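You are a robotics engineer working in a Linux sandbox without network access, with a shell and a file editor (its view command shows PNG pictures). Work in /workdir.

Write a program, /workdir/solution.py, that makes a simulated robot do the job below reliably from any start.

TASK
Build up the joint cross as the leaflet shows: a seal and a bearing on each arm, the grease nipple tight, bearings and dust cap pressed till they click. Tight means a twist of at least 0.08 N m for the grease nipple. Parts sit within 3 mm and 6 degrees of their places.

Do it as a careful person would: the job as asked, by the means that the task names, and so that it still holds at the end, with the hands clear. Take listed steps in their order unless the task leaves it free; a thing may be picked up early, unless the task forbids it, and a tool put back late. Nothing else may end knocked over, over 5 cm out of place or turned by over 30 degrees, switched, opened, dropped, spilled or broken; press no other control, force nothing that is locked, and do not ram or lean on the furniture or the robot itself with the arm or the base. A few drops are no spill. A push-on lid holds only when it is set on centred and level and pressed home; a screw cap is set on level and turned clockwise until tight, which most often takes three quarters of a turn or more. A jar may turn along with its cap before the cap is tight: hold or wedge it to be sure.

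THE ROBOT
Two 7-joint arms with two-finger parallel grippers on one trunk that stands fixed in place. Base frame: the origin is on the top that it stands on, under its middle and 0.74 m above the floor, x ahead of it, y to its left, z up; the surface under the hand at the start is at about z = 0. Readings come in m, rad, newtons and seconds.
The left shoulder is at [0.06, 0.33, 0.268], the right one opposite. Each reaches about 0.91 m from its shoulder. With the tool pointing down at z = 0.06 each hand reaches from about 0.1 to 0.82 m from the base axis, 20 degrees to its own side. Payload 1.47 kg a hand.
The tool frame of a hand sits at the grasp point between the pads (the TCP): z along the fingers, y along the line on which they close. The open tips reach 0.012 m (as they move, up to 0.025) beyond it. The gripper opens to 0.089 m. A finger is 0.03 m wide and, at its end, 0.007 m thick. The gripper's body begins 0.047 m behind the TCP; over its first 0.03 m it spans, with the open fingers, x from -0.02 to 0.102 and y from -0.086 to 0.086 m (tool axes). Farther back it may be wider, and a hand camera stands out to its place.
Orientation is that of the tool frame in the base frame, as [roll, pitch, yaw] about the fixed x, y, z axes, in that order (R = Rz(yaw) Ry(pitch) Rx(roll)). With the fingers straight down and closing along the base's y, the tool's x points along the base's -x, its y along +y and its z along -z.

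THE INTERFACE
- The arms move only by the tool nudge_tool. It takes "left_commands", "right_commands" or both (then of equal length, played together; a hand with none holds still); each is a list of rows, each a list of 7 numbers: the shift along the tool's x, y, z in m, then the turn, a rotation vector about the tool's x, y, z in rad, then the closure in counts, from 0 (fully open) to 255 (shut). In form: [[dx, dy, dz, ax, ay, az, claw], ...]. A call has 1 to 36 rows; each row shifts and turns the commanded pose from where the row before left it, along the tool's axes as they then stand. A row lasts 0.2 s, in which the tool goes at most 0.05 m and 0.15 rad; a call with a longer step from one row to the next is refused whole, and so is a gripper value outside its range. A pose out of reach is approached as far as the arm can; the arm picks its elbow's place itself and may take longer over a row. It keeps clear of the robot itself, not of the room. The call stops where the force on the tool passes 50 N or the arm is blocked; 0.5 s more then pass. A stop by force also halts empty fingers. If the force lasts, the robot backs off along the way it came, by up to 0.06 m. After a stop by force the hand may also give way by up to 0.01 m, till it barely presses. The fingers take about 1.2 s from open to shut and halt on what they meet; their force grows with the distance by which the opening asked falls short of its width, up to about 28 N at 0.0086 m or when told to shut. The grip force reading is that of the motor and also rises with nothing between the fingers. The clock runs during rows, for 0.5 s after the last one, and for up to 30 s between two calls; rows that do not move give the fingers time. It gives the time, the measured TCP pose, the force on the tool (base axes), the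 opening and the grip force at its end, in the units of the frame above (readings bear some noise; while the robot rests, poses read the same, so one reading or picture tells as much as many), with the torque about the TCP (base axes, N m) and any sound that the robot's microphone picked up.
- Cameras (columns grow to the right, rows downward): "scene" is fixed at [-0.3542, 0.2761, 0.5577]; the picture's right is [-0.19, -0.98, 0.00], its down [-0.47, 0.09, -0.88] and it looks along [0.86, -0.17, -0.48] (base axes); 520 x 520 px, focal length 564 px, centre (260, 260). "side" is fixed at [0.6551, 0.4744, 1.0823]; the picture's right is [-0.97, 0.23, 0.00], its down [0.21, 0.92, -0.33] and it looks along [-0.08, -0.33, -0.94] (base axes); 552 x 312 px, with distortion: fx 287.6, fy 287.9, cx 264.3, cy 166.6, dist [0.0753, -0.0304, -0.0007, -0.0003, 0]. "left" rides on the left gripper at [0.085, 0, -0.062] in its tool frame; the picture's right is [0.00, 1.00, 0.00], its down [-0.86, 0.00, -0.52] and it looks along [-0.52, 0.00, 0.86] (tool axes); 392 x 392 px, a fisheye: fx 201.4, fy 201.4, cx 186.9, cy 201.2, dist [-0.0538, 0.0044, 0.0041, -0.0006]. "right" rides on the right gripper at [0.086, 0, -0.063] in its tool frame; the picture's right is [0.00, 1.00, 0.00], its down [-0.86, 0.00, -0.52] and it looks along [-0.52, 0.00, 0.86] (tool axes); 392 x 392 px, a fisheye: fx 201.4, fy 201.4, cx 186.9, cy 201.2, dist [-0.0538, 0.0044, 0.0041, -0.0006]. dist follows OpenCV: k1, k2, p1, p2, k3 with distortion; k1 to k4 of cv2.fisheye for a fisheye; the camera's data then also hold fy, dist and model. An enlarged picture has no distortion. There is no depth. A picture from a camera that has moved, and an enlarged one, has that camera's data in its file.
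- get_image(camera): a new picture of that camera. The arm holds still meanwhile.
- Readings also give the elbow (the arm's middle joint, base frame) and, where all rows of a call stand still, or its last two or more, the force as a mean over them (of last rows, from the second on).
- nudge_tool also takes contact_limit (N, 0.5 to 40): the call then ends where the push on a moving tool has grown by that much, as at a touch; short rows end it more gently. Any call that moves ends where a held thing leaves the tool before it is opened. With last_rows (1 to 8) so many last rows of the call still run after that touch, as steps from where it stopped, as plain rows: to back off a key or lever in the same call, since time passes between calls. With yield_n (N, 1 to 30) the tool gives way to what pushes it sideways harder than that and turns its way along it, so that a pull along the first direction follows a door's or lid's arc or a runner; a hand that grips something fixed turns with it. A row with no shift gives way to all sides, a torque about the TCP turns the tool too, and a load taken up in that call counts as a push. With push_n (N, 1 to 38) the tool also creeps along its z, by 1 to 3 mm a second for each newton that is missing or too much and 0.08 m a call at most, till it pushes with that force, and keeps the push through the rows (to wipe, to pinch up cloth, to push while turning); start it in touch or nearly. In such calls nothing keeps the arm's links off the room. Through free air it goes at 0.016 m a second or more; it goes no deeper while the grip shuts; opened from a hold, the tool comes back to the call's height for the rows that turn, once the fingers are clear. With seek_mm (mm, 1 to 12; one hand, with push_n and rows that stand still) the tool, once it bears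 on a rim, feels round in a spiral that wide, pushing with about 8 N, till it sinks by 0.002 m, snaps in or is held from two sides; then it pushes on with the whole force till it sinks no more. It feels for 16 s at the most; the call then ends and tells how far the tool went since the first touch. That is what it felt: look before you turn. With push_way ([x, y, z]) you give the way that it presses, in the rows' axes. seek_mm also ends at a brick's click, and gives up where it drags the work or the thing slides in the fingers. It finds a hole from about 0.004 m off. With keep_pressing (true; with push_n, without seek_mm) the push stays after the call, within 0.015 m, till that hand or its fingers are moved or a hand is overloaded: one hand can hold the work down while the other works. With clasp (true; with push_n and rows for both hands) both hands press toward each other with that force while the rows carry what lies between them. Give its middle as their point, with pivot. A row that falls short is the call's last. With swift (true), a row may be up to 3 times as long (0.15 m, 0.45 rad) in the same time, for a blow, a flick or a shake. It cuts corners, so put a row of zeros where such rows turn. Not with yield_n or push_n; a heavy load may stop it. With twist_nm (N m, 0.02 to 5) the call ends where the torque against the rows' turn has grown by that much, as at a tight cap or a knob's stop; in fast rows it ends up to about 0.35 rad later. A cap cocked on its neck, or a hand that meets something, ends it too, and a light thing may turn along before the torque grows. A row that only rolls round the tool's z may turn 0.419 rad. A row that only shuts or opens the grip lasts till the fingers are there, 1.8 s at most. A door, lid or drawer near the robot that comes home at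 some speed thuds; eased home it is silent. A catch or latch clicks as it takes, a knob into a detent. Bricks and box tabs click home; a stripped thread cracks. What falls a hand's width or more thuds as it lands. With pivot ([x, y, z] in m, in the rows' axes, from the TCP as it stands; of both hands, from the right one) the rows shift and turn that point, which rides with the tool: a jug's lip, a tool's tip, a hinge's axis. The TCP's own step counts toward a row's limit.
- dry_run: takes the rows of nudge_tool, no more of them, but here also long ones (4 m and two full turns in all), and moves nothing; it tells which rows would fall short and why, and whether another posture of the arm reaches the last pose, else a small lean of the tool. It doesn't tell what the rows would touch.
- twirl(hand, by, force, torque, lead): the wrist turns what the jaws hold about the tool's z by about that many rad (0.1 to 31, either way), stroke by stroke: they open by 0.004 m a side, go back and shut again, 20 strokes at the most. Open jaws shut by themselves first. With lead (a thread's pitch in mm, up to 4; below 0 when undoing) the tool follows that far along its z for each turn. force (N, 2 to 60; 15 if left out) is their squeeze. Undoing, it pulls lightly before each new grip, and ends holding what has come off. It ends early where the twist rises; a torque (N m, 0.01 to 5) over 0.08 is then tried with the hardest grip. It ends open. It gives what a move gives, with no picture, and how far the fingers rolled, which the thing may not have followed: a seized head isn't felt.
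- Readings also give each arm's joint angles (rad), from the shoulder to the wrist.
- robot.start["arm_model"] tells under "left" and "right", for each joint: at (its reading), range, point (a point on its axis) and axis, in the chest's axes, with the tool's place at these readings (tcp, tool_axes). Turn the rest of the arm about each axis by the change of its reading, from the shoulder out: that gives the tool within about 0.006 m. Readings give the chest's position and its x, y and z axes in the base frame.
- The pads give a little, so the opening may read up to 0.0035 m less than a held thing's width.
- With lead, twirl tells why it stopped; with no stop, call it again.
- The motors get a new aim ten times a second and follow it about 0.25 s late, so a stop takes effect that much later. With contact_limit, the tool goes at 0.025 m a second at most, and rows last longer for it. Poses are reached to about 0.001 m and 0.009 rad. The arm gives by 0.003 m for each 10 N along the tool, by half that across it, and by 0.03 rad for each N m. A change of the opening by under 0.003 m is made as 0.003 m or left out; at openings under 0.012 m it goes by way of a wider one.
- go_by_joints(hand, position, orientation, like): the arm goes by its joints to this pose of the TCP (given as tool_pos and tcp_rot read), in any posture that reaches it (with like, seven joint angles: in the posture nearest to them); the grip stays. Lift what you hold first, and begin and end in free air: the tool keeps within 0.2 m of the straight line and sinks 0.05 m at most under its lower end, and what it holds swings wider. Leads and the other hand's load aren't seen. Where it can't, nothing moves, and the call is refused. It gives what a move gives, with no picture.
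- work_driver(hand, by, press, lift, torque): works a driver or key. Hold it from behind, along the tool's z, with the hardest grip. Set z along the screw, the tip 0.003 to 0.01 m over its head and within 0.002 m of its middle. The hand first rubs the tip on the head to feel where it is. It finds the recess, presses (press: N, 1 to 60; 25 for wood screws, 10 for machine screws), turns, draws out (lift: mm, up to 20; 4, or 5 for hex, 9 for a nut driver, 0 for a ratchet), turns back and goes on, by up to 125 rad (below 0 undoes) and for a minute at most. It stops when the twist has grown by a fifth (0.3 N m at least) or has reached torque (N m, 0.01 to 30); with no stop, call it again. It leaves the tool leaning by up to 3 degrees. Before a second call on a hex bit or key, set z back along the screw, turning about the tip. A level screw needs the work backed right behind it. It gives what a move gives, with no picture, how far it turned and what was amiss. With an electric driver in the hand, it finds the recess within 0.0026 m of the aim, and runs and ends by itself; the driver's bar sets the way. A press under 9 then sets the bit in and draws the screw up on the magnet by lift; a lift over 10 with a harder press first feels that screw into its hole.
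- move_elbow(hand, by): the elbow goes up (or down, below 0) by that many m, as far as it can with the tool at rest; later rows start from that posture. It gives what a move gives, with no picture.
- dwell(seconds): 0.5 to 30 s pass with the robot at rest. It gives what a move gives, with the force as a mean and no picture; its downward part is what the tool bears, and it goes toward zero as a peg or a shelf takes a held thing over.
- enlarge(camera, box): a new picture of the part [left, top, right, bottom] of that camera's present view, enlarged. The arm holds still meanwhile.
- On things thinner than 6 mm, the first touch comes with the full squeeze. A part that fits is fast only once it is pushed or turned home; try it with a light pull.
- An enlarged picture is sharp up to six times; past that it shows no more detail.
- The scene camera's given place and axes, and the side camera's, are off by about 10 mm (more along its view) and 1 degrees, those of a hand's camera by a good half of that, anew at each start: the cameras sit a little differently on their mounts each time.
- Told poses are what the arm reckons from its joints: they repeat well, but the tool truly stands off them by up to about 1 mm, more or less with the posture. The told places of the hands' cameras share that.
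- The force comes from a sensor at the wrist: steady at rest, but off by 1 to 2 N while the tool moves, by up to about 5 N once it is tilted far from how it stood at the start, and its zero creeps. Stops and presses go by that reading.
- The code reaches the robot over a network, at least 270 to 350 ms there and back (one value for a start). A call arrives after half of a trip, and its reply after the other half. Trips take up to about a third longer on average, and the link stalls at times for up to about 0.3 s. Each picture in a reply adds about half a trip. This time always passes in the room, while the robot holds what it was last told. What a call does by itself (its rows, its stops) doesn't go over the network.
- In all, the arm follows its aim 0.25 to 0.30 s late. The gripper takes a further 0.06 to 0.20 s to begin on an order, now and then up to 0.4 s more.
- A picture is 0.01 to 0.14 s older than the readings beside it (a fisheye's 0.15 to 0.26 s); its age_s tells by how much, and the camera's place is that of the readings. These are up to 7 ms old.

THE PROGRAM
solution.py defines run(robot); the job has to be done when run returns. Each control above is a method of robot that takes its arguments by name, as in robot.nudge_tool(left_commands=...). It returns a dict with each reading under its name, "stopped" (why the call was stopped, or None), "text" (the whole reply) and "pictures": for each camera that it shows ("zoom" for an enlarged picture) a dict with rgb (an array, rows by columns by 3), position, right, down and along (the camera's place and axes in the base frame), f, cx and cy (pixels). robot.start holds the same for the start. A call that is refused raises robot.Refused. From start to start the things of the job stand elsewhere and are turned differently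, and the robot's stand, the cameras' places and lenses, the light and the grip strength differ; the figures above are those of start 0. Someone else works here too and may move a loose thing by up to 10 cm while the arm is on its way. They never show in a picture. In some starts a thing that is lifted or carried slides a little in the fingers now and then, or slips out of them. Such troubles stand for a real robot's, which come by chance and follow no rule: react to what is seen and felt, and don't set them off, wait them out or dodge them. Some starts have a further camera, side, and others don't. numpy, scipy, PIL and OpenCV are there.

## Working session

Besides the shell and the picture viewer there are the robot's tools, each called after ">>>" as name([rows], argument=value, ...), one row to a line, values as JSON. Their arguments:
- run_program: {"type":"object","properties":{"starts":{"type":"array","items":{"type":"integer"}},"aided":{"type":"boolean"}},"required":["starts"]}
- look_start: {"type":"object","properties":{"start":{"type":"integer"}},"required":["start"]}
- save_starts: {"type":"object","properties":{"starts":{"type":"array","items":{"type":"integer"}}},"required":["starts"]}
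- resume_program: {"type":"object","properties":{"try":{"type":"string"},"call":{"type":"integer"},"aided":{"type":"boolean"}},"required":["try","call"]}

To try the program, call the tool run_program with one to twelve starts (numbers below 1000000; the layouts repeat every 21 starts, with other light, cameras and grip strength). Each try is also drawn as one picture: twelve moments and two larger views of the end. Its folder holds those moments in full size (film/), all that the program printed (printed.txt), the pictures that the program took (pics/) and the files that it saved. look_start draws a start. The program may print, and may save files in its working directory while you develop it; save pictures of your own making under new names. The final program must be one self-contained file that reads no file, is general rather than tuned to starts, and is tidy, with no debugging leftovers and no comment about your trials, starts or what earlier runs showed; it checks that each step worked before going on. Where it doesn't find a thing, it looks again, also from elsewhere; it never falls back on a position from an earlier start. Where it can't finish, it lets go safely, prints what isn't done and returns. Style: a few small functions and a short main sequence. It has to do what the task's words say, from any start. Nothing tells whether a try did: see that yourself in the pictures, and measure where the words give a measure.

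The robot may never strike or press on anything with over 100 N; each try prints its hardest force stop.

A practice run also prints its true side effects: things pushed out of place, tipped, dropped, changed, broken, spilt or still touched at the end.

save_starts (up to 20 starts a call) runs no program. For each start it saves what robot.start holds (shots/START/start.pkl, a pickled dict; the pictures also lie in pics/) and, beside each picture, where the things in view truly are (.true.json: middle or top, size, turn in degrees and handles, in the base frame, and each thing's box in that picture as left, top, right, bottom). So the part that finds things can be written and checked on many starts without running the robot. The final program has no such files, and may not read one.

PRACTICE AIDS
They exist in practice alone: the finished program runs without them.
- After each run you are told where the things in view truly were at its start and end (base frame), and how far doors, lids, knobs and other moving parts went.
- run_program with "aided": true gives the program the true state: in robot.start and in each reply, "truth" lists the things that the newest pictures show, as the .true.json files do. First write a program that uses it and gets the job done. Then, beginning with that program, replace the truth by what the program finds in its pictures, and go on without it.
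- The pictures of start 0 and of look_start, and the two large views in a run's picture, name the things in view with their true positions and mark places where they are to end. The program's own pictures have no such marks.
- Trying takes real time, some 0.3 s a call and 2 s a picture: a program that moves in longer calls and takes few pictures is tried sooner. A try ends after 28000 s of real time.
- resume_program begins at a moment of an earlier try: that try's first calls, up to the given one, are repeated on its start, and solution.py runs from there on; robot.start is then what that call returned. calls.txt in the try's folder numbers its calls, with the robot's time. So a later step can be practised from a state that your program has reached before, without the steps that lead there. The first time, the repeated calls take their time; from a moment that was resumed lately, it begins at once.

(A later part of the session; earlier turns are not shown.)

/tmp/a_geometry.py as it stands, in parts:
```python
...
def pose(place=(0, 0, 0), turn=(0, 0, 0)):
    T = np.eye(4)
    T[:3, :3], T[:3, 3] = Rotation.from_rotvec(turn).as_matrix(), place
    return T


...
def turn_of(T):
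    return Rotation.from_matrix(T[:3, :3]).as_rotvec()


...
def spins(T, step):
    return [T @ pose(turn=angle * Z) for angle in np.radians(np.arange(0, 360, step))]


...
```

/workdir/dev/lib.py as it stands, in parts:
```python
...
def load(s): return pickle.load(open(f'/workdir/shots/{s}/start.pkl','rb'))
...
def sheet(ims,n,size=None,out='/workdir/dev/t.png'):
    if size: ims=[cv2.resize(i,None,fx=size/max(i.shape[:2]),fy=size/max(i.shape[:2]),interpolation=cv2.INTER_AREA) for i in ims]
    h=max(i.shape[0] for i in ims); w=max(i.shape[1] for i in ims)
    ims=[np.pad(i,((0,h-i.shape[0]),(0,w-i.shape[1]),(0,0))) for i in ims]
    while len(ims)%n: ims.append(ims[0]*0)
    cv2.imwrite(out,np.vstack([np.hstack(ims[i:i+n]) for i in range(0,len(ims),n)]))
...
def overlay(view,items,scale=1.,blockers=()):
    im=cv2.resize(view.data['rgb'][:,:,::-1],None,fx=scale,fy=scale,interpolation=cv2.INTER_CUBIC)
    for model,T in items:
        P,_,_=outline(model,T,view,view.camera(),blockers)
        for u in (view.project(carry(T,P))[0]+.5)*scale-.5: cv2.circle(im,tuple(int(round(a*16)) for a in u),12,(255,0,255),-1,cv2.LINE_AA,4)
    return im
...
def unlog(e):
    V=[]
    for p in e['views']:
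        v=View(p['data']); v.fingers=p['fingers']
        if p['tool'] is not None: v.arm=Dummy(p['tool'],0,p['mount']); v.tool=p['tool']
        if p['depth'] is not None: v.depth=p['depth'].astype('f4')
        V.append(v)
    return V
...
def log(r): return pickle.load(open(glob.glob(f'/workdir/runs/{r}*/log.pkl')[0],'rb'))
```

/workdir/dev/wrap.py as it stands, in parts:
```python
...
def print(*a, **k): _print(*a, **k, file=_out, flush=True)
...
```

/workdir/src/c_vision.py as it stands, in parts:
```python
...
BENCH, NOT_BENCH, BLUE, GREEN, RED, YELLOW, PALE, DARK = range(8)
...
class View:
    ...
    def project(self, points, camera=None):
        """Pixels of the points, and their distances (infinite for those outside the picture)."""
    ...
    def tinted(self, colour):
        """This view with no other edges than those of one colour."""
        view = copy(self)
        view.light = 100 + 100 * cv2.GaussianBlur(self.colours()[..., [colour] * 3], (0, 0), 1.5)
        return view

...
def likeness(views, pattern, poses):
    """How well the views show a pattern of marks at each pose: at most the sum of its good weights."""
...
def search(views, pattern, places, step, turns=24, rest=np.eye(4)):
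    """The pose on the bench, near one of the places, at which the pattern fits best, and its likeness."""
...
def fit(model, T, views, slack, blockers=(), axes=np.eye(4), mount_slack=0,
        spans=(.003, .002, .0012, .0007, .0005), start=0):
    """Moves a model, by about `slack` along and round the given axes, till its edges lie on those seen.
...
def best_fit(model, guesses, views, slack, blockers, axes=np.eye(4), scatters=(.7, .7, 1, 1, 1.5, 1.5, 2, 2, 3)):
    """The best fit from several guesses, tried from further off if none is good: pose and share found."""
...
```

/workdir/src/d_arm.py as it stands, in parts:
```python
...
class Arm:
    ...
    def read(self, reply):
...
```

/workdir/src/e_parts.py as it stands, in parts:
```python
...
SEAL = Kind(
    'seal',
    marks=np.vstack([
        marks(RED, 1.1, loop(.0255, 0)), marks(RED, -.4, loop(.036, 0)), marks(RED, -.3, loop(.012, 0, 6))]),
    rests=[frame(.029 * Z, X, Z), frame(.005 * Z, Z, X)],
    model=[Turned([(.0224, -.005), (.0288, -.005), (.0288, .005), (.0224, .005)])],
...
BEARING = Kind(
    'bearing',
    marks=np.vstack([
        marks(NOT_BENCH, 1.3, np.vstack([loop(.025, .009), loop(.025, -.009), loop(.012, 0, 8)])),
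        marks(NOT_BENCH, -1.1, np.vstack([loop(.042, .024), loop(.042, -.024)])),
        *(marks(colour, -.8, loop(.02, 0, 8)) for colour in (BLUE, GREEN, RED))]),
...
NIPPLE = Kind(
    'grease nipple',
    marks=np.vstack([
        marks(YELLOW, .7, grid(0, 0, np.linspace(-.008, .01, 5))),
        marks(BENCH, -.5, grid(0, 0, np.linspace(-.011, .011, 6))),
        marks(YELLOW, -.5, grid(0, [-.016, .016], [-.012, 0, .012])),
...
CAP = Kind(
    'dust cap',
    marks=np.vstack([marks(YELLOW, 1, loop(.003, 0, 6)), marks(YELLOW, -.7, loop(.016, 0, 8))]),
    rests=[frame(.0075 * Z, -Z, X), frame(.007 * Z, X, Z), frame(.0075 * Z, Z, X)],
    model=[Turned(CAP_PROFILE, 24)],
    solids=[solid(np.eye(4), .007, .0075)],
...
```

View /workdir/dev/t.png

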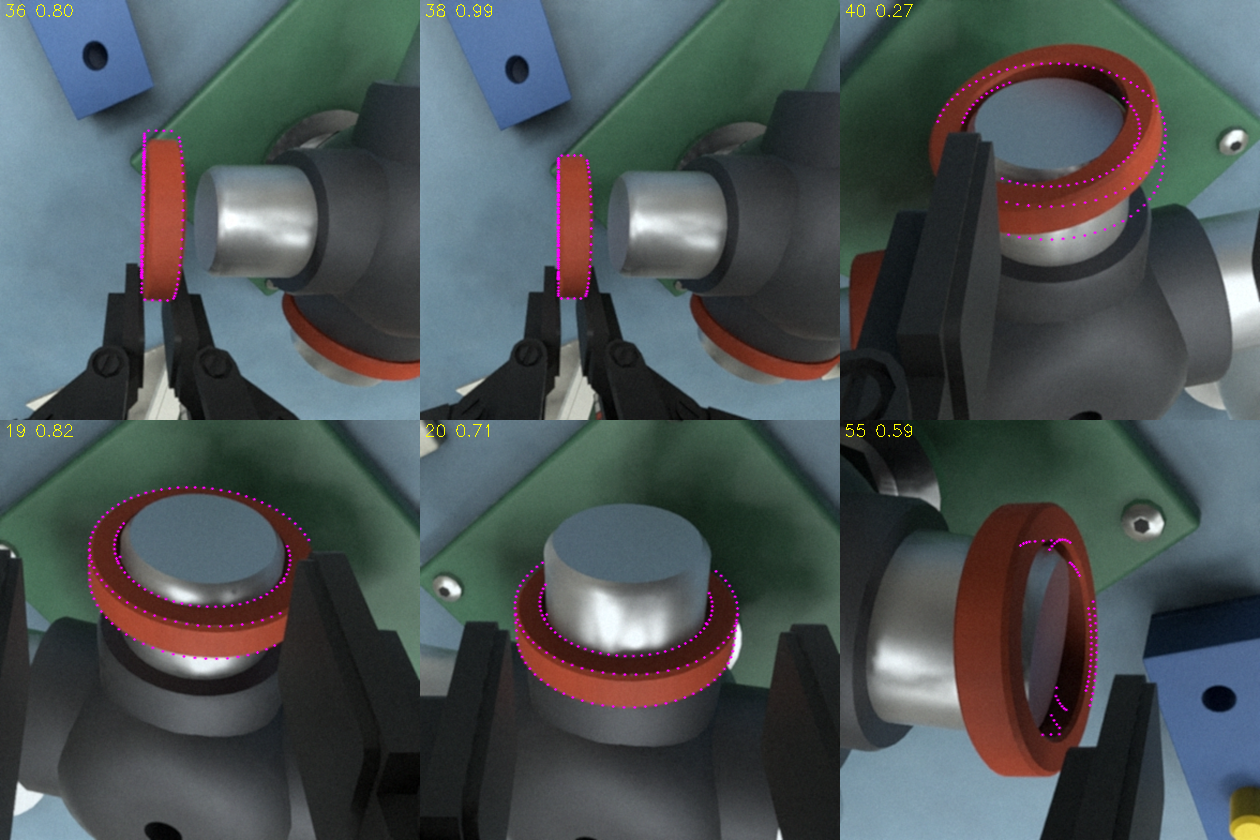

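```bash
cd /workdir && export OMP_NUM_THREADS=1 && sed -n '20,60p' dev/lib.py; python3 - <<'E'
exec(open('dev/lib.py').read())
L=log('038_start98')
for i in (17,36,38):
    e=L[i]; v=unlog(e); ax=e['axes']
    def show(n,r): print(i,n,'%.2f'%r[-1],(1000*(r[0]-e['T'])[:3,3]@ax[:3,:3]).round(1),(turn_of(r[0]@inv(e['T']))@ax[:3,:3]).round(3))
    show('plain',fit(SEAL.model,e['T'],v,e['slack'],e['blockers'],ax))
    r=fit(SEAL.model,e['T'],[v[0].tinted(RED)],e['slack'],e['blockers'],ax,spans=(.008,.005,.003,.002)); show('red',r)
    show('red+plain',fit(SEAL.model,r[0],v,e['slack'],e['blockers'],ax,spans=(.0012,.0007,.0005)))
    show('red+plain2',fit(SEAL.model,r[0],v,e['slack'],e['blockers'],ax))
E
```

```text
    im=cv2.resize(view.data['rgb'][:,:,::-1],None,fx=scale,fy=scale,interpolation=cv2.INTER_CUBIC)
    for model,T in items:
        P,_,_=outline(model,T,view,view.camera(),blockers)
        for u in (view.project(carry(T,P))[0]+.5)*scale-.5: cv2.circle(im,tuple(int(round(a*16)) for a in u),12,(255,0,255),-1,cv2.LINE_AA,4)
    return im
M0=pose([0.0942,-0.0051,-0.0759],[-0.4326,-0.4093,1.5238])
PAL=np.array([(200,170,120),(0,120,200),(255,0,0),(0,200,0),(0,0,255),(0,255,255),(255,255,255),(70,0,70)],"f4")
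def classim(v):
    c=v.colours()*[1,.6,1,1,1,1,1,1]; k=c.argmax(-1); m=c.max(-1)[...,None]
    im=(PAL[k]*m+(1-m)*110)
    im[v.depth<9]*=.5
    return im.astype('u1')
class R0:
    def __init__(s,n): s.start=load(n)
def unlog(e):
    V=[]
    for p in e['views']:
        v=View(p['data']); v.fingers=p['fingers']
        if p['tool'] is not None: v.arm=Dummy(p['tool'],0,p['mount']); v.tool=p['tool']
        if p['depth'] is not None: v.depth=p['depth'].astype('f4')
        V.append(v)
    return V
def model_of(e): return {k.name:k for k in (SEAL,BEARING,NIPPLE,CAP,CROSS,CRADLE,HOLDER)}[e['name']].model
def log(r): return pickle.load(open(glob.glob(f'/workdir/runs/{r}*/log.pkl')[0],'rb'))
17 plain 0.78 [-0.5 -0.3  0.3] [-0.017  0.024 -0.007]
17 red 0.46 [ 0.3 -0.4 -1. ] [-0.024  0.094 -0.005]
17 red+plain 0.84 [-0.7 -0.4  0.7] [-0.025  0.087 -0.009]
17 red+plain2 0.82 [-0.7 -0.4  0.7] [-0.025  0.088 -0.01 ]
36 plain 0.72 [ 0.  -0.  -1.2] [-0.027  0.001  0.009]
36 red 0.64 [ 0.7 -0.4 -2.8] [-0.04   0.077  0.024]
36 red+plain 0.78 [ 0.2 -0.3 -1.6] [-0.043  0.075  0.016]
36 red+plain2 0.78 [ 0.2 -0.3 -1.6] [-0.043  0.078  0.015]
38 plain 0.99 [-3.3 -0.2  3.2] [ 0.007 -0.033 -0.017]
38 red 0.90 [-3.3 -0.6  2.7] [ 0.006  0.006 -0.004]
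38 red+plain 0.98 [-3.4 -0.2  3.5] [ 0.008 -0.004 -0.018]
38 red+plain2 0.96 [-3.4 -0.2  3.4] [ 0.008 -0.006 -0.018]
```

```bash
cd /workdir && export OMP_NUM_THREADS=1 && python3 - <<'E'
exec(open('dev/lib.py').read())
L=log('038_start98'); ims=[]
for i in (17,36,38):
    e=L[i]; v=unlog(e); ax=e['axes']
    r=fit(SEAL.model,e['T'],v,e['slack'],e['blockers'],ax)
    s=1300/max(v[0].size); im=overlay(v[0],[(SEAL.model,r[0])],s,e['blockers'])
    c=(v[0].project(r[0][:3,3])[0]*s).astype(int); ims.append(im[max(c[1]-330,0):c[1]+330,max(c[0]-150,0):c[0]+150]); print(v[0].size)
sheet(ims,3)
E
```

```text
[392 392]
[392 392]
[392 392]
```

View /workdir/dev/t.png

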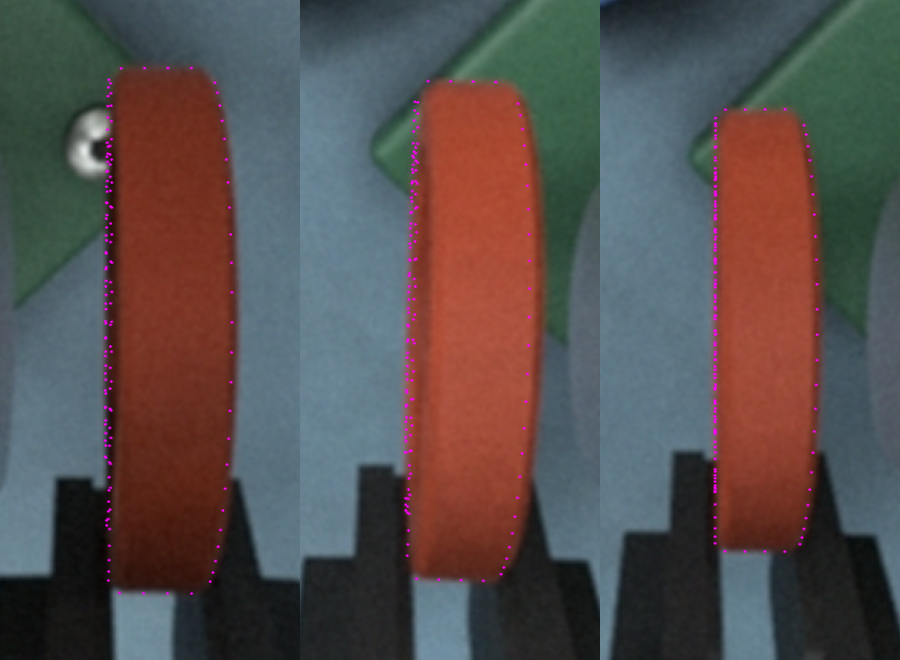

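```bash
cd /workdir && export OMP_NUM_THREADS=1 && cat > dev/h1.py <<'E'
exec(open('/workdir/dev/lib.py').read())
import re
out=[]
for d in sorted(glob.glob('/workdir/runs/03[678]*'))[int(sys.argv[1])::2]:
    txt=open(d+'/log.txt').read(); ids=[int(i) for i in re.findall(r'#(\d+) measure_held seal',txt)]
    L=pickle.load(open(d+'/log.pkl','rb'))
    for i in ids:
        e=L[i]; v=unlog(e); ax=e['axes']; sl=list(e['slack'])
        if sl[3]>.02: continue
        def vec(r): return np.r_[r[-1],1000*(r[0]-e['T'])[:3,3]@ax[:3,:3],turn_of(r[0]@inv(e['T']))@ax[:3,:3]]
        s2=sl[:3]+[.04,.08,.04]
        b=fit(SEAL.model,e['T'],v,s2,e['blockers'],ax)
        red=fit(SEAL.model,e['T'],[v[0].tinted(RED)],s2,e['blockers'],ax,spans=(.008,.005,.003,.002))
        c=fit(SEAL.model,red[0],v,s2,e['blockers'],ax,spans=(.0012,.0007,.0005))
        out.append((d[-12:],i,vec((e['R'],e['found'])),vec(b),vec(red),vec(c)))
pickle.dump(out,open(f'/tmp/h1_{sys.argv[1]}.pkl','wb'))
E
python3 dev/h1.py 0 & python3 dev/h1.py 1; wait; python3 - <<'E'
import pickle,numpy as np
np.set_printoptions(precision=2,suppress=True,linewidth=200)
o=pickle.load(open('/tmp/h1_0.pkl','rb'))+pickle.load(open('/tmp/h1_1.pkl','rb'))
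A=np.array([x[2:] for x in o]); print(len(A)); print('found mean',A[:,:,0].mean(0),'p10',np.percentile(A[:,:,0],10,axis=0))
for k in (1,2,3): print(k,'diff to old median',np.median(A[:,k]-A[:,0],0),'mad',np.median(abs(A[:,k]-A[:,0]),0))
for x,a in zip(o,A):
    if a[0,0]<.8 or np.abs(a[[1,3],1:4]-a[0,1:4]).max()>1: print(x[0],x[1],*['%.2f %s %s |'%(b[0],b[1:4].round(1),(100*b[[4,6]]).round(0)) for b in a[[0,1,3]]])
E
```

```text
139
found mean [0.93 0.92 0.79 0.91] p10 [0.77 0.66 0.41 0.59]
1 diff to old median [-0. -0. -0. -0. -0. -0. -0.] mad [0.   0.01 0.06 0.01 0.   0.   0.  ]
2 diff to old median [-0.13  0.09 -0.   -0.25 -0.   -0.    0.  ] mad [0.13 0.25 0.09 0.36 0.   0.02 0.  ]
3 diff to old median [ 0.   -0.01  0.    0.01 -0.   -0.   -0.  ] mad [0.01 0.04 0.05 0.07 0.   0.02 0.  ]
/036_start72 14 0.87 [-0.4  0.6  6.3] [-3.  1.] | 0.74 [ 1.3  0.4 -1.7] [-4.  1.] | 0.78 [-0.9  0.7  6.9] [-4.  2.] |
/036_start72 28 0.50 [13.3  0.9  8.2] [3. 0.] | 0.32 [ 0.5 -0.1  0.2] [1. 0.] | 0.32 [ 0.4 -0.2  0.3] [1. 0.] |
/036_start72 30 0.59 [12.2  0.8  7.7] [-2. -4.] | 0.59 [1.9 0.4 1.3] [ 1. -2.] | 0.60 [2.  0.7 1.3] [-0. -3.] |
/036_start72 32 0.59 [ 3.3 -0.1 -6.4] [-0. -1.] | 0.48 [ 2.2 -0.2 -1.2] [ 0. -1.] | 0.51 [-1.6 -0.1  1. ] [ 0. -1.] |
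/036_start72 34 0.69 [ 2.7 -0.2  0.5] [ 0. -0.] | 0.53 [ 4.4 -0.1 -2.4] [-0. -0.] | 0.49 [-2.6  0.   1.2] [ 0. -0.] |
/036_start72 36 0.55 [-1.1  0.  -2.3] [ 0. -0.] | 0.44 [-0.6  0.  -1.5] [ 0. -0.] | 0.41 [-0.3 -0.  -0.7] [ 0. -0.] |
/038_start98 17 0.78 [-0.5 -0.3  0.3] [-2. -1.] | 0.84 [-0.6 -0.4  0.5] [-3. -1.] | 0.83 [-0.7 -0.4  0.7] [-3. -1.] |
/038_start98 36 0.80 [ 3.6 -0.2 -4.7] [-3.  0.] | 0.80 [ 0.  -0.2 -1.3] [-4.  1.] | 0.79 [ 0.2 -0.3 -1.7] [-4.  1.] |
/038_start98 65 0.78 [-0.4 -0.4  0.7] [-1. -1.] | 0.87 [-0.4 -0.5  0.8] [-2. -2.] | 0.85 [-0.4 -0.6  0.8] [-2. -1.] |
/036_start74 14 0.47 [ 4.5 -0.1  5.4] [-1.  1.] | 0.38 [ 0.4  0.1 -0.3] [-0. -0.] | 0.36 [ 0.5  0.1 -0.3] [-0. -0.] |
/036_start74 16 0.50 [7.9 0.2 7.8] [0. 0.] | 0.27 [-0.1 -0.2 -0.4] [-0. -2.] | 0.38 [-4.1  1.1 -5.6] [-2. -6.] |
/036_start74 18 0.56 [-0.9 -0.9 -1.2] [-0. -0.] | 0.30 [-1.  -0.2 -1.9] [-2. -2.] | 0.25 [ 3.  -0.3 -0.6] [-2. -1.] |
/036_start74 20 0.74 [-2.2 -0.2  0.5] [0. 0.] | 0.66 [-2.1 -0.2  0.4] [1. 0.] | 0.55 [ 1.9 -0.2 -1.5] [ 1. -0.] |
/036_start74 22 0.66 [0.6 0.  0.5] [-0.  0.] | 0.63 [0.8 0.  0.4] [0. 0.] | 0.68 [0.4 0.  0.6] [ 0. -0.] |
/036_start74 31 0.38 [0.5 0.1 0.3] [-0.  0.] | 0.38 [0.5 0.  0.3] [-0.  0.] | 0.38 [0.5 0.  0.3] [-0.  0.] |
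/036_start74 32 0.39 [0.6 0.  0.2] [-0.  0.] | 0.38 [0.6 0.  0.2] [-0.  0.] | 0.38 [0.5 0.  0.3] [-0.  0.] |
/036_start74 33 0.39 [0.7 0.  0.2] [-0.  0.] | 0.38 [0.6 0.  0.2] [-0.  0.] | 0.38 [0.5 0.  0.3] [-0.  0.] |
/036_start74 43 0.73 [-0.3 -0.5  1.4] [ 2. -1.] | 0.58 [-0.3 -0.3  1.4] [ 2. -2.] | 0.39 [-0.4  0.3  1.4] [-1. -1.] |
/036_start83 23 0.83 [ 3.5 -0.3  1.6] [-0. -1.] | 0.60 [-2.1  0.   0.6] [-1. -0.] | 1.00 [ 0.7 -0.2  4.8] [ 1. -1.] |
```

```bash
cd /workdir && export OMP_NUM_THREADS=1 && python3 - <<'E'
exec(open('dev/lib.py').read())
ims=[]
for r,ids in (('036_start72',(14,28,30)),('036_start74',(14,16,22,31,43)),('036_start83',(23,))):
  L=log(r)
  for i in ids:
    e=L[i]; v=unlog(e)[0]
    im=overlay(v,[(SEAL.model,e['R'])],1.,e['blockers']); cv2.putText(im,'%s %d %.2f'%(r[-2:],i,e['found']),(4,16),0,.55,(0,255,255),1); ims.append(im[:,50:340])
sheet(ims,5)
E
grep -n "take\|measure_held seal\|feel short\|^the" runs/036_start74/log.txt | cut -c1-170 | head -40
```

```text
18:[42 t85] take right grease nipple hold 1 tilt 0 aside 0.00 x 0.000
27:[67 t124] take right seal hold 0 tilt 0 aside 0.00 x 0.037
30:   #7 measure_held seal found 0.93 at [ 0.6148 -0.1602  0.0791] moved [ 0.2 -0.5 -1. ] turn [ 0.017  0.003 -0.014] 
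41:[120 t210] take right seal hold 0 tilt 0 aside 0.00 x -0.037
44:   #14 measure_held seal found 0.47 at [ 0.6172 -0.0244  0.0724] moved [ 4.5 -0.1  5.4] turn [-0.007  0.003  0.008] 
46:   feel short 13.9 felt [-5.8  5.6  0. ] torque [ 0.38  0.02 -0.05]
47:   #16 measure_held seal found 0.50 at [ 0.6209 -0.0291  0.0705] moved [7.9 0.2 7.8] turn [ 0.004 -0.015  0.002] 
49:   feel short 15.9 felt [-6.6  5.   0.3] torque [ 0.36  0.5  -0.42]
50:   #18 measure_held seal found 0.56 at [ 0.6251 -0.0344  0.0895] moved [-0.9 -0.9 -1.2] turn [-0.001  0.001 -0.001] 
52:   feel short 10.0 felt [-6.6  4.9 -0.2] torque [ 0.2   0.24 -0.19]
53:   #20 measure_held seal found 0.74 at [ 0.6235 -0.036   0.0828] moved [-2.2 -0.2  0.5] turn [0.005 0.    0.002] 
55:   feel short 10.0 felt [-6.4  5.5  0.2] torque [ 0.16 -0.03 -0.06]
56:the seal does not go on
60:   #22 measure_held seal found 0.66 at [0.2489 0.1074 0.0582] moved [0.6 0.  0.5] turn [-0.    -0.002  0.001] 
64:[202 t335] take right seal hold 0 tilt 0 aside 0.00 x 0.037
67:   #24 measure_held seal found 0.99 at [ 0.614 -0.028  0.078] moved [ 0.2  0.2 -0.1] turn [-0.003 -0.013  0.01 ] 
78:[258 t423] take right seal hold 0 tilt 0 aside 0.00 x -0.037
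81:   #31 measure_held seal found 0.38 at [ 0.7451 -0.1605  0.077 ] moved [0.5 0.1 0.3] turn [-0.001 -0.003  0.001] 
82:the seal is not in the fingers as it should be
86:   #32 measure_held seal found 0.39 at [ 0.6827 -0.3386  0.0588] moved [0.6 0.  0.2] turn [-0.001 -0.002  0.001] 
87:the seal is not in the fingers as it should be
90:   #33 measure_held seal found 0.39 at [ 0.6826 -0.3383  0.0589] moved [0.7 0.  0.2] turn [-0.001 -0.002  0.001] 
91:the seal is not in the fingers as it should be
102:[338 t544] take right seal hold 0 tilt 0 aside 0.00 x 0.037
105:   #36 measure_held seal found 0.99 at [ 0.7452 -0.1608  0.077 ] moved [-0.8 -0.3  0.7] turn [ 0.011  0.012 -0.008] 
116:[393 t632] take right seal hold 0 tilt 15 aside 0.00 x -0.037
119:   #43 measure_held seal found 0.73 at [ 0.7467 -0.0282  0.0771] moved [-0.3 -0.5  1.4] turn [ 0.022  0.001 -0.008] 
130:[457 t731] take right bearing hold 0 tilt 45 aside 0.00 x -0.006
144:[506 t811] take right bearing hold 0 tilt 0 aside 0.00 x -0.000
156:[542 t871] take right bearing hold 0 tilt 0 aside 0.00 x 0.000
168:[578 t930] take right bearing hold 0 tilt 0 aside 0.00 x 0.000
178:[625 t1005] take right grease nipple hold 0 tilt 5 aside 0.00 x -0.011
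183:   feel short 2.0 felt [-2.4 -0.7  5.8] torque [-0.05  0.1   0.1 ]
195:[673 t1180] take right dust cap hold 0 tilt 34 aside 0.00 x -0.009
201:   feel short 2.1 felt [-4.2 -1.8 11.2] torque [-0.12  0.16 -0.07]
203:the dust cap is not home
```

View /workdir/dev/t.png

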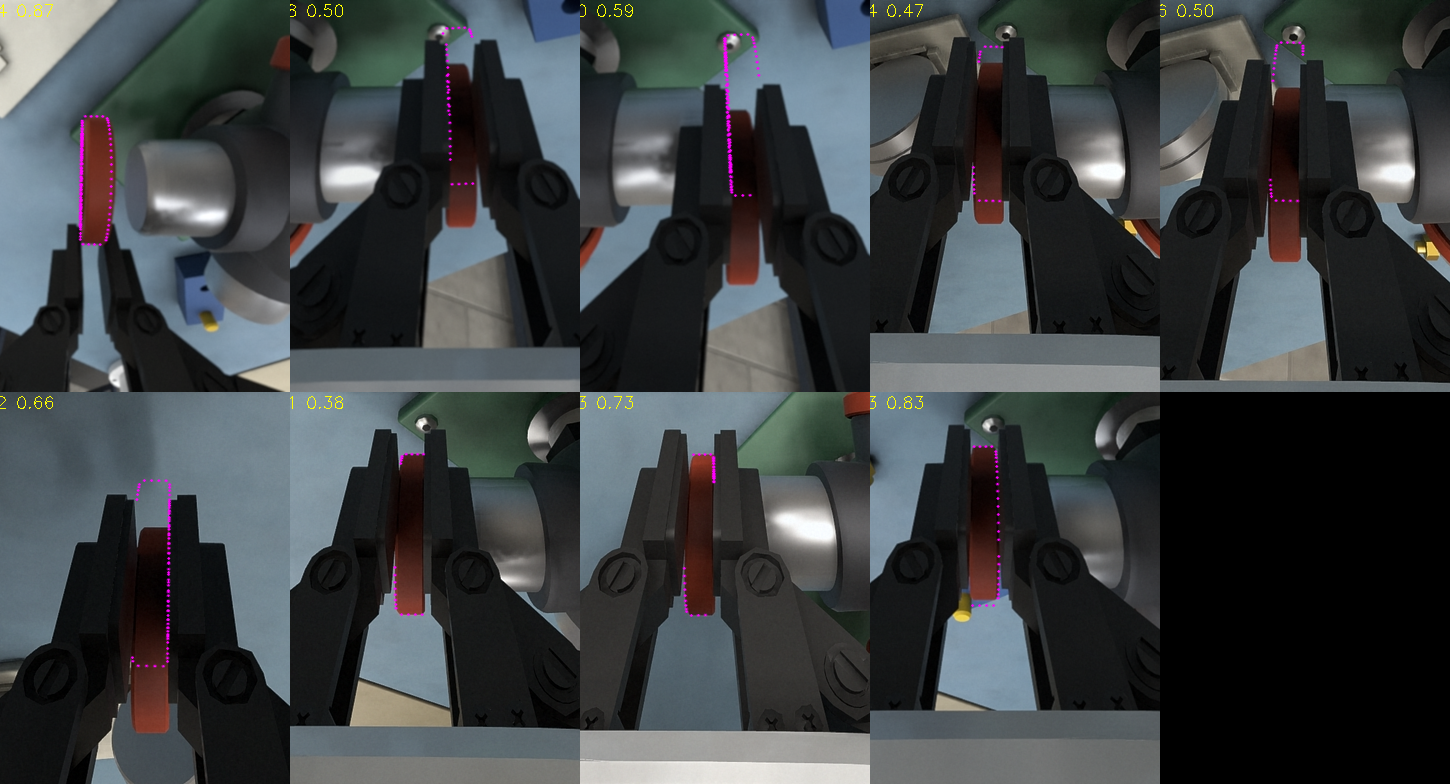

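```bash
cd /workdir && python3 - <<'E'
import glob,re,collections
n=collections.Counter()
for f in sorted(glob.glob('runs/03[3678]*/log.txt')):
    L=open(f).read().split('\n'); kind=None
    for i,l in enumerate(L):
        m=re.search(r'take \w+ (.*) hold (\d) tilt (\d+).* x (\S+)',l)
        if m: kind,hold,x=m.group(1),m.group(2),m.group(4)
        if '] put_on' in l and kind=='seal' and float(x)>-.01:
            blk=[]
            for l2 in L[i+1:]:
                if '====' in l2 or '!!!!' in l2: break
                blk.append(l2)
            fs=[re.sub(r' +',' ',b)[11:].split('torque')[0] for b in blk if 'feel short' in b]
            ss=[re.search(r'found (\S+) .*moved \[([^\]]*)\]',b).groups() for b in blk if 'short_of_seat' in b]
            n['all']+=bool(ss)
            if ss:
                s=-float(ss[0][1].split()[2]); n[int(round(s))]+=1
                if fs or float(ss[0][0])<.55 or s>16: print(f[5:-8],hold,fs,[(a,b.split()[2]) for a,b in ss])
print(sorted(n.items(),key=str))
E
```

```text
038_start98 0 [' 9.9 felt [ 4.2 -7.4 -0.5]', ' 1.4 felt [ 3.7 -8.3 -0.1]'] [('0.27', '-17.6')]
[('all', 114), (1, 1), (11, 1), (12, 14), (13, 40), (14, 50), (15, 5), (16, 2), (18, 1)]
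```

```bash
cd /workdir && export OMP_NUM_THREADS=1 && cat > dev/h2.py <<'E'
exec(open('/workdir/dev/lib.py').read())
import re
def trial(kind,v,seat,blockers):
    guesses=[T@pose(-s*Z) for s in np.arange(0,kind.joint.short+.01,.003) for T in spins(seat,20)[:3 if kind is NIPPLE else 1]]
    a=best_fit(kind.model,guesses,v,[.0005,.0005,.003,.01,.01,.1*(kind is NIPPLE)],blockers,seat,())
    b=best_fit(kind.model,guesses,v,[.001,.001,.003,.12,.12,.1*(kind is NIPPLE)],blockers,seat,(1,1.5))
    return a,b
def fmt(kind,v,seat,r): return '%.2f like %.2f short %4.1f tilt %.2f |'%(r[1],likeness(v,kind.marks,r[0]),1000*(seat-r[0])[:3,3]@seat[:3,2],np.arccos(min(r[0][:3,2]@seat[:3,2],1)))
K={k.name:k for k in (SEAL,BEARING,NIPPLE,CAP)}
if __name__=='__main__':
  ims=[]
  for r in ('038_start98','038_start97'):
    L=log(r); txt=open(f'/workdir/runs/{r}/log.txt').read(); seen=set()
    for i in map(int,re.findall(r'#(\d+) short_of_seat',txt)):
        e=L[i]; v=unlog(e); kind=K[e['name']]; seat=e['axes']
        a,b=trial(kind,v,seat,e['blockers']); print(r[-2:],i,kind.name,fmt(kind,v,seat,a),fmt(kind,v,seat,b))
        if i==40 and r[-1]=='8': ims.append(overlay(v[0],[(kind.model,b[0])],1.2,e['blockers']))
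        # negatives: the next kind's seat in this picture, and for first seals a bare trunnion
        if kind is SEAL and r[-1]=='7':
            s2=seat@pose(-.019*Z); a,b=trial(BEARING,v,s2,e['blockers']); print('    no bearing',fmt(BEARING,v,s2,a),fmt(BEARING,v,s2,b))
        if kind is NIPPLE:
            s2=seat@pose(-.0137*Z); a,b=trial(CAP,v,s2,[]); print('    no cap',fmt(CAP,v,s2,a),fmt(CAP,v,s2,b))
  sheet(ims,1)
E
python3 dev/h2.py
```

```text
98 19 seal 0.82 like 0.62 short 15.3 tilt 0.02 | 0.85 like 0.62 short 15.1 tilt 0.03 |
98 20 seal 0.71 like 0.67 short  1.3 tilt 0.01 | 0.81 like 0.67 short  0.3 tilt 0.04 |
98 40 seal 0.27 like 0.57 short 17.6 tilt 0.00 | 0.78 like 0.80 short 21.2 tilt 0.23 |
98 80 seal 0.65 like 0.23 short  1.0 tilt 0.01 | 0.69 like 0.22 short  0.2 tilt 0.04 |
98 81 seal 0.71 like 0.57 short 10.9 tilt 0.01 | 0.72 like 0.57 short 10.7 tilt 0.02 |
98 94 seal 0.81 like 0.47 short 12.9 tilt 0.02 | 0.87 like 0.43 short 12.9 tilt 0.04 |
98 95 seal 0.69 like 0.66 short  0.6 tilt 0.01 | 0.77 like 0.67 short -0.2 tilt 0.04 |
98 108 seal 0.76 like 0.35 short 10.9 tilt 0.01 | 0.82 like 0.35 short 11.0 tilt 0.03 |
98 109 seal 0.68 like 0.63 short 10.7 tilt 0.01 | 0.79 like 0.60 short 10.0 tilt 0.02 |
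97 15 seal 0.85 like 0.49 short 12.5 tilt 0.02 | 0.87 like 0.46 short 12.0 tilt 0.03 |
    no bearing 0.20 like 0.16 short -1.7 tilt 0.00 | 0.29 like -0.10 short  5.7 tilt 0.26 |
97 16 seal 0.80 like 0.67 short  0.0 tilt 0.01 | 0.84 like 0.66 short -0.4 tilt 0.03 |
    no bearing 0.22 like 0.21 short  0.6 tilt 0.00 | 0.23 like 0.22 short -0.8 tilt 0.08 |
97 22 seal 0.82 like 0.52 short 13.6 tilt 0.02 | 0.88 like 0.49 short 13.5 tilt 0.03 |
    no bearing 0.30 like 0.15 short -0.7 tilt 0.00 | 0.31 like 0.02 short  1.0 tilt 0.08 |
97 23 seal 0.79 like 0.67 short  0.3 tilt 0.01 | 0.84 like 0.67 short -0.5 tilt 0.03 |
    no bearing 0.26 like 0.22 short  0.9 tilt 0.00 | 0.28 like 0.19 short  1.6 tilt 0.07 |
97 29 seal 0.83 like 0.44 short 12.9 tilt 0.01 | 0.88 like 0.45 short 13.2 tilt 0.02 |
    no bearing 0.24 like -0.08 short  3.1 tilt 0.00 | 0.27 like -0.17 short  2.9 tilt 0.03 |
97 30 seal 0.83 like 0.42 short -0.7 tilt 0.01 | 0.81 like 0.41 short -1.0 tilt 0.02 |
    no bearing 0.19 like 0.18 short -1.3 tilt 0.00 | 0.18 like 0.18 short -2.0 tilt 0.03 |
97 36 seal 0.81 like 0.48 short 11.8 tilt 0.01 | 0.85 like 0.48 short 11.3 tilt 0.02 |
    no bearing 0.27 like 0.25 short  0.5 tilt 0.00 | 0.37 like -0.11 short  1.2 tilt 0.18 |
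97 37 seal 0.77 like 0.71 short -0.3 tilt 0.01 | 0.82 like 0.70 short -0.6 tilt 0.03 |
    no bearing 0.17 like -0.09 short -0.1 tilt 0.00 | 0.26 like -0.16 short  0.2 tilt 0.07 |
97 43 bearing 0.77 like 0.54 short -0.0 tilt 0.00 | 0.77 like 0.54 short  0.0 tilt 0.00 |
97 49 bearing 0.85 like 0.40 short  0.3 tilt 0.00 | 0.85 like 0.40 short  0.4 tilt 0.01 |
97 55 bearing 0.80 like -0.03 short -0.2 tilt 0.00 | 0.80 like -0.03 short -0.1 tilt 0.00 |
97 61 bearing 0.90 like 0.39 short  0.5 tilt 0.00 | 0.88 like 0.39 short  0.8 tilt 0.01 |
97 65 grease nipple 0.66 like 0.71 short  4.2 tilt 0.00 | 0.61 like 0.68 short  2.8 tilt 0.04 |
    no cap 0.34 like 0.64 short  0.1 tilt 0.00 | 0.33 like 0.60 short  2.0 tilt 0.20 |
97 66 grease nipple 0.56 like 0.68 short -0.2 tilt 0.00 | 0.56 like 0.68 short -0.9 tilt 0.02 |
    no cap 0.23 like 0.64 short  1.1 tilt 0.00 | 0.25 like -0.17 short 13.2 tilt 0.17 |
97 72 dust cap 0.90 like 0.98 short  0.5 tilt 0.00 | 0.87 like 0.98 short  1.7 tilt 0.10 |
```

View /workdir/dev/t.png

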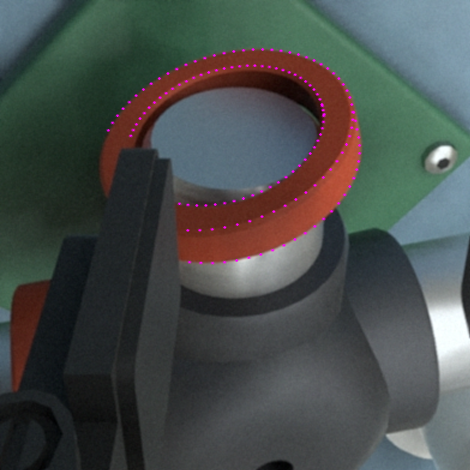

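```bash
cd /workdir && grep -v "track\|   spot" runs/038_start99/log.txt | grep -B7 -A7 "stopped on its way" | cut -c1-330; echo; grep -v "track" runs/038_start95/log.txt | grep -B7 -A12 "fingers missed" | cut -c1-200
```

```text
[444 t731] set_down w 0.0194
   #57 measure_held grease nipple found 0.82 at [0.5161 0.2498 0.0379] moved [0.3 0.  0.5] turn [-0.005  0.005  0.003] 
   #58 sight grease nipple found 0.78 at [0.5158 0.2487 0.0085] moved [-0.3 -0.7  0. ] turn [0.    0.    0.006] 
[471 t770] take left grease nipple hold 0 tilt 5 aside 0.00 x -0.011
   call 475 nudge_tool   p [0.506  0.2398 0.0294] F [0.3, 0.6, 0.0] w 0.0299
[478 t785] put_on w 0.0194
   call 480 go_by_joints stopped (left hand): the held thing left the  {'stopped (left hand)': 'the held thing left the tool; the commanded pose is now the measured one'} p [0.4566 0.2275 0.0977] F [-0.3, 0.3, -0.4] w 0.0
the left arm was stopped on its way
[480 t788] recover !!!!
   call 482 nudge_tool   p [0.4641 0.2395 0.1451] F [-0.2, 0.0, -0.3] w 0.0
[482 t793] mount ==== grease nipple
   #61 inspect grease nipple found 0.80 at [0.4788 0.2624 0.0082] moved [ 2.2  0.4 -0.3] turn [-0.007  0.005 -2.922] 
   #62 sight grease nipple found 0.75 at [0.4786 0.2626 0.0085] moved [-0.2  0.3  0. ] turn [ 0.     0.    -0.002] 
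[498 t816] take left grease nipple hold 0 tilt 5 aside 0.00 x -0.011
   call 501 nudge_tool   p [0.4848 0.2741 0.0285] F [0.1, 0.6, -0.2] w 0.0299

   spot grease nipple 1.06 [ 0.555 -0.16   0.008] x [0. 0. 1.] z [0.99 0.17 0.  ]
   spot grease nipple 1.07 [ 0.556 -0.16   0.008] x [0. 0. 1.] z [-0.99  0.12  0.  ]
   #1 inspect grease nipple found 0.78 at [ 0.5576 -0.1618  0.0088] moved [-2.  -0.5  0.3] turn [-0.006  0.013 -2.359] 
   spot grease nipple 0.93 [ 0.554 -0.158  0.009] x [0. 0. 1.] z [-0.93 -0.37  0.  ]
   #2 sight grease nipple found 0.83 at [ 0.5575 -0.1619  0.0085] moved [ 3.9 -4.   0. ] turn [ 0.     0.    -0.482] 
[43 t86] take right grease nipple hold 1 tilt 0 aside 0.00 x 0.000
   call 47 nudge_tool   p [ 0.5579 -0.1608  0.0269] F [0.3, -0.2, -0.4] w 0.0299
the fingers missed the grease nipple
[49 t100] recover !!!!
   call 51 nudge_tool   p [ 0.5576 -0.16    0.0761] F [0.0, -0.3, 0.0] w 0.0299
[51 t104] clear_away ====
   spot grease nipple 1.07 [ 0.497 -0.145  0.008] x [0. 0. 1.] z [1.   0.07 0.  ]
   #3 sight grease nipple found 0.86 at [ 0.5005 -0.1476  0.0085] moved [ 3.3 -2.3  0. ] turn [ 0.     0.    -0.179] 
   spot cradle 0.48 [ 0.489 -0.024  0.   ] x [ 0.88 -0.48  0.  ] z [0. 0. 1.]
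   spot grease nipple 1.07 [ 0.499 -0.149  0.008] x [0. 0. 1.] z [-1.    0.09  0.  ]
   #6 sight grease nipple found 0.96 at [ 0.501  -0.1474  0.0085] moved [0.5 0.3 0. ] turn [0.    0.    0.004] 
[61 t124] take right grease nipple hold 2 tilt 0 aside 0.00 x -0.010
   call 63 nudge_tool   p [ 0.4997 -0.1573  0.0278] F [0.2, 0.3, 0.0] w 0.04
[66 t137] set_down w 0.0288
   #7 measure_held grease nipple found 0.94 at [ 0.5223 -0.2907  0.0396] moved [ 0.9  0.8 -0.8] turn [0.003 0.001 0.001] 
```

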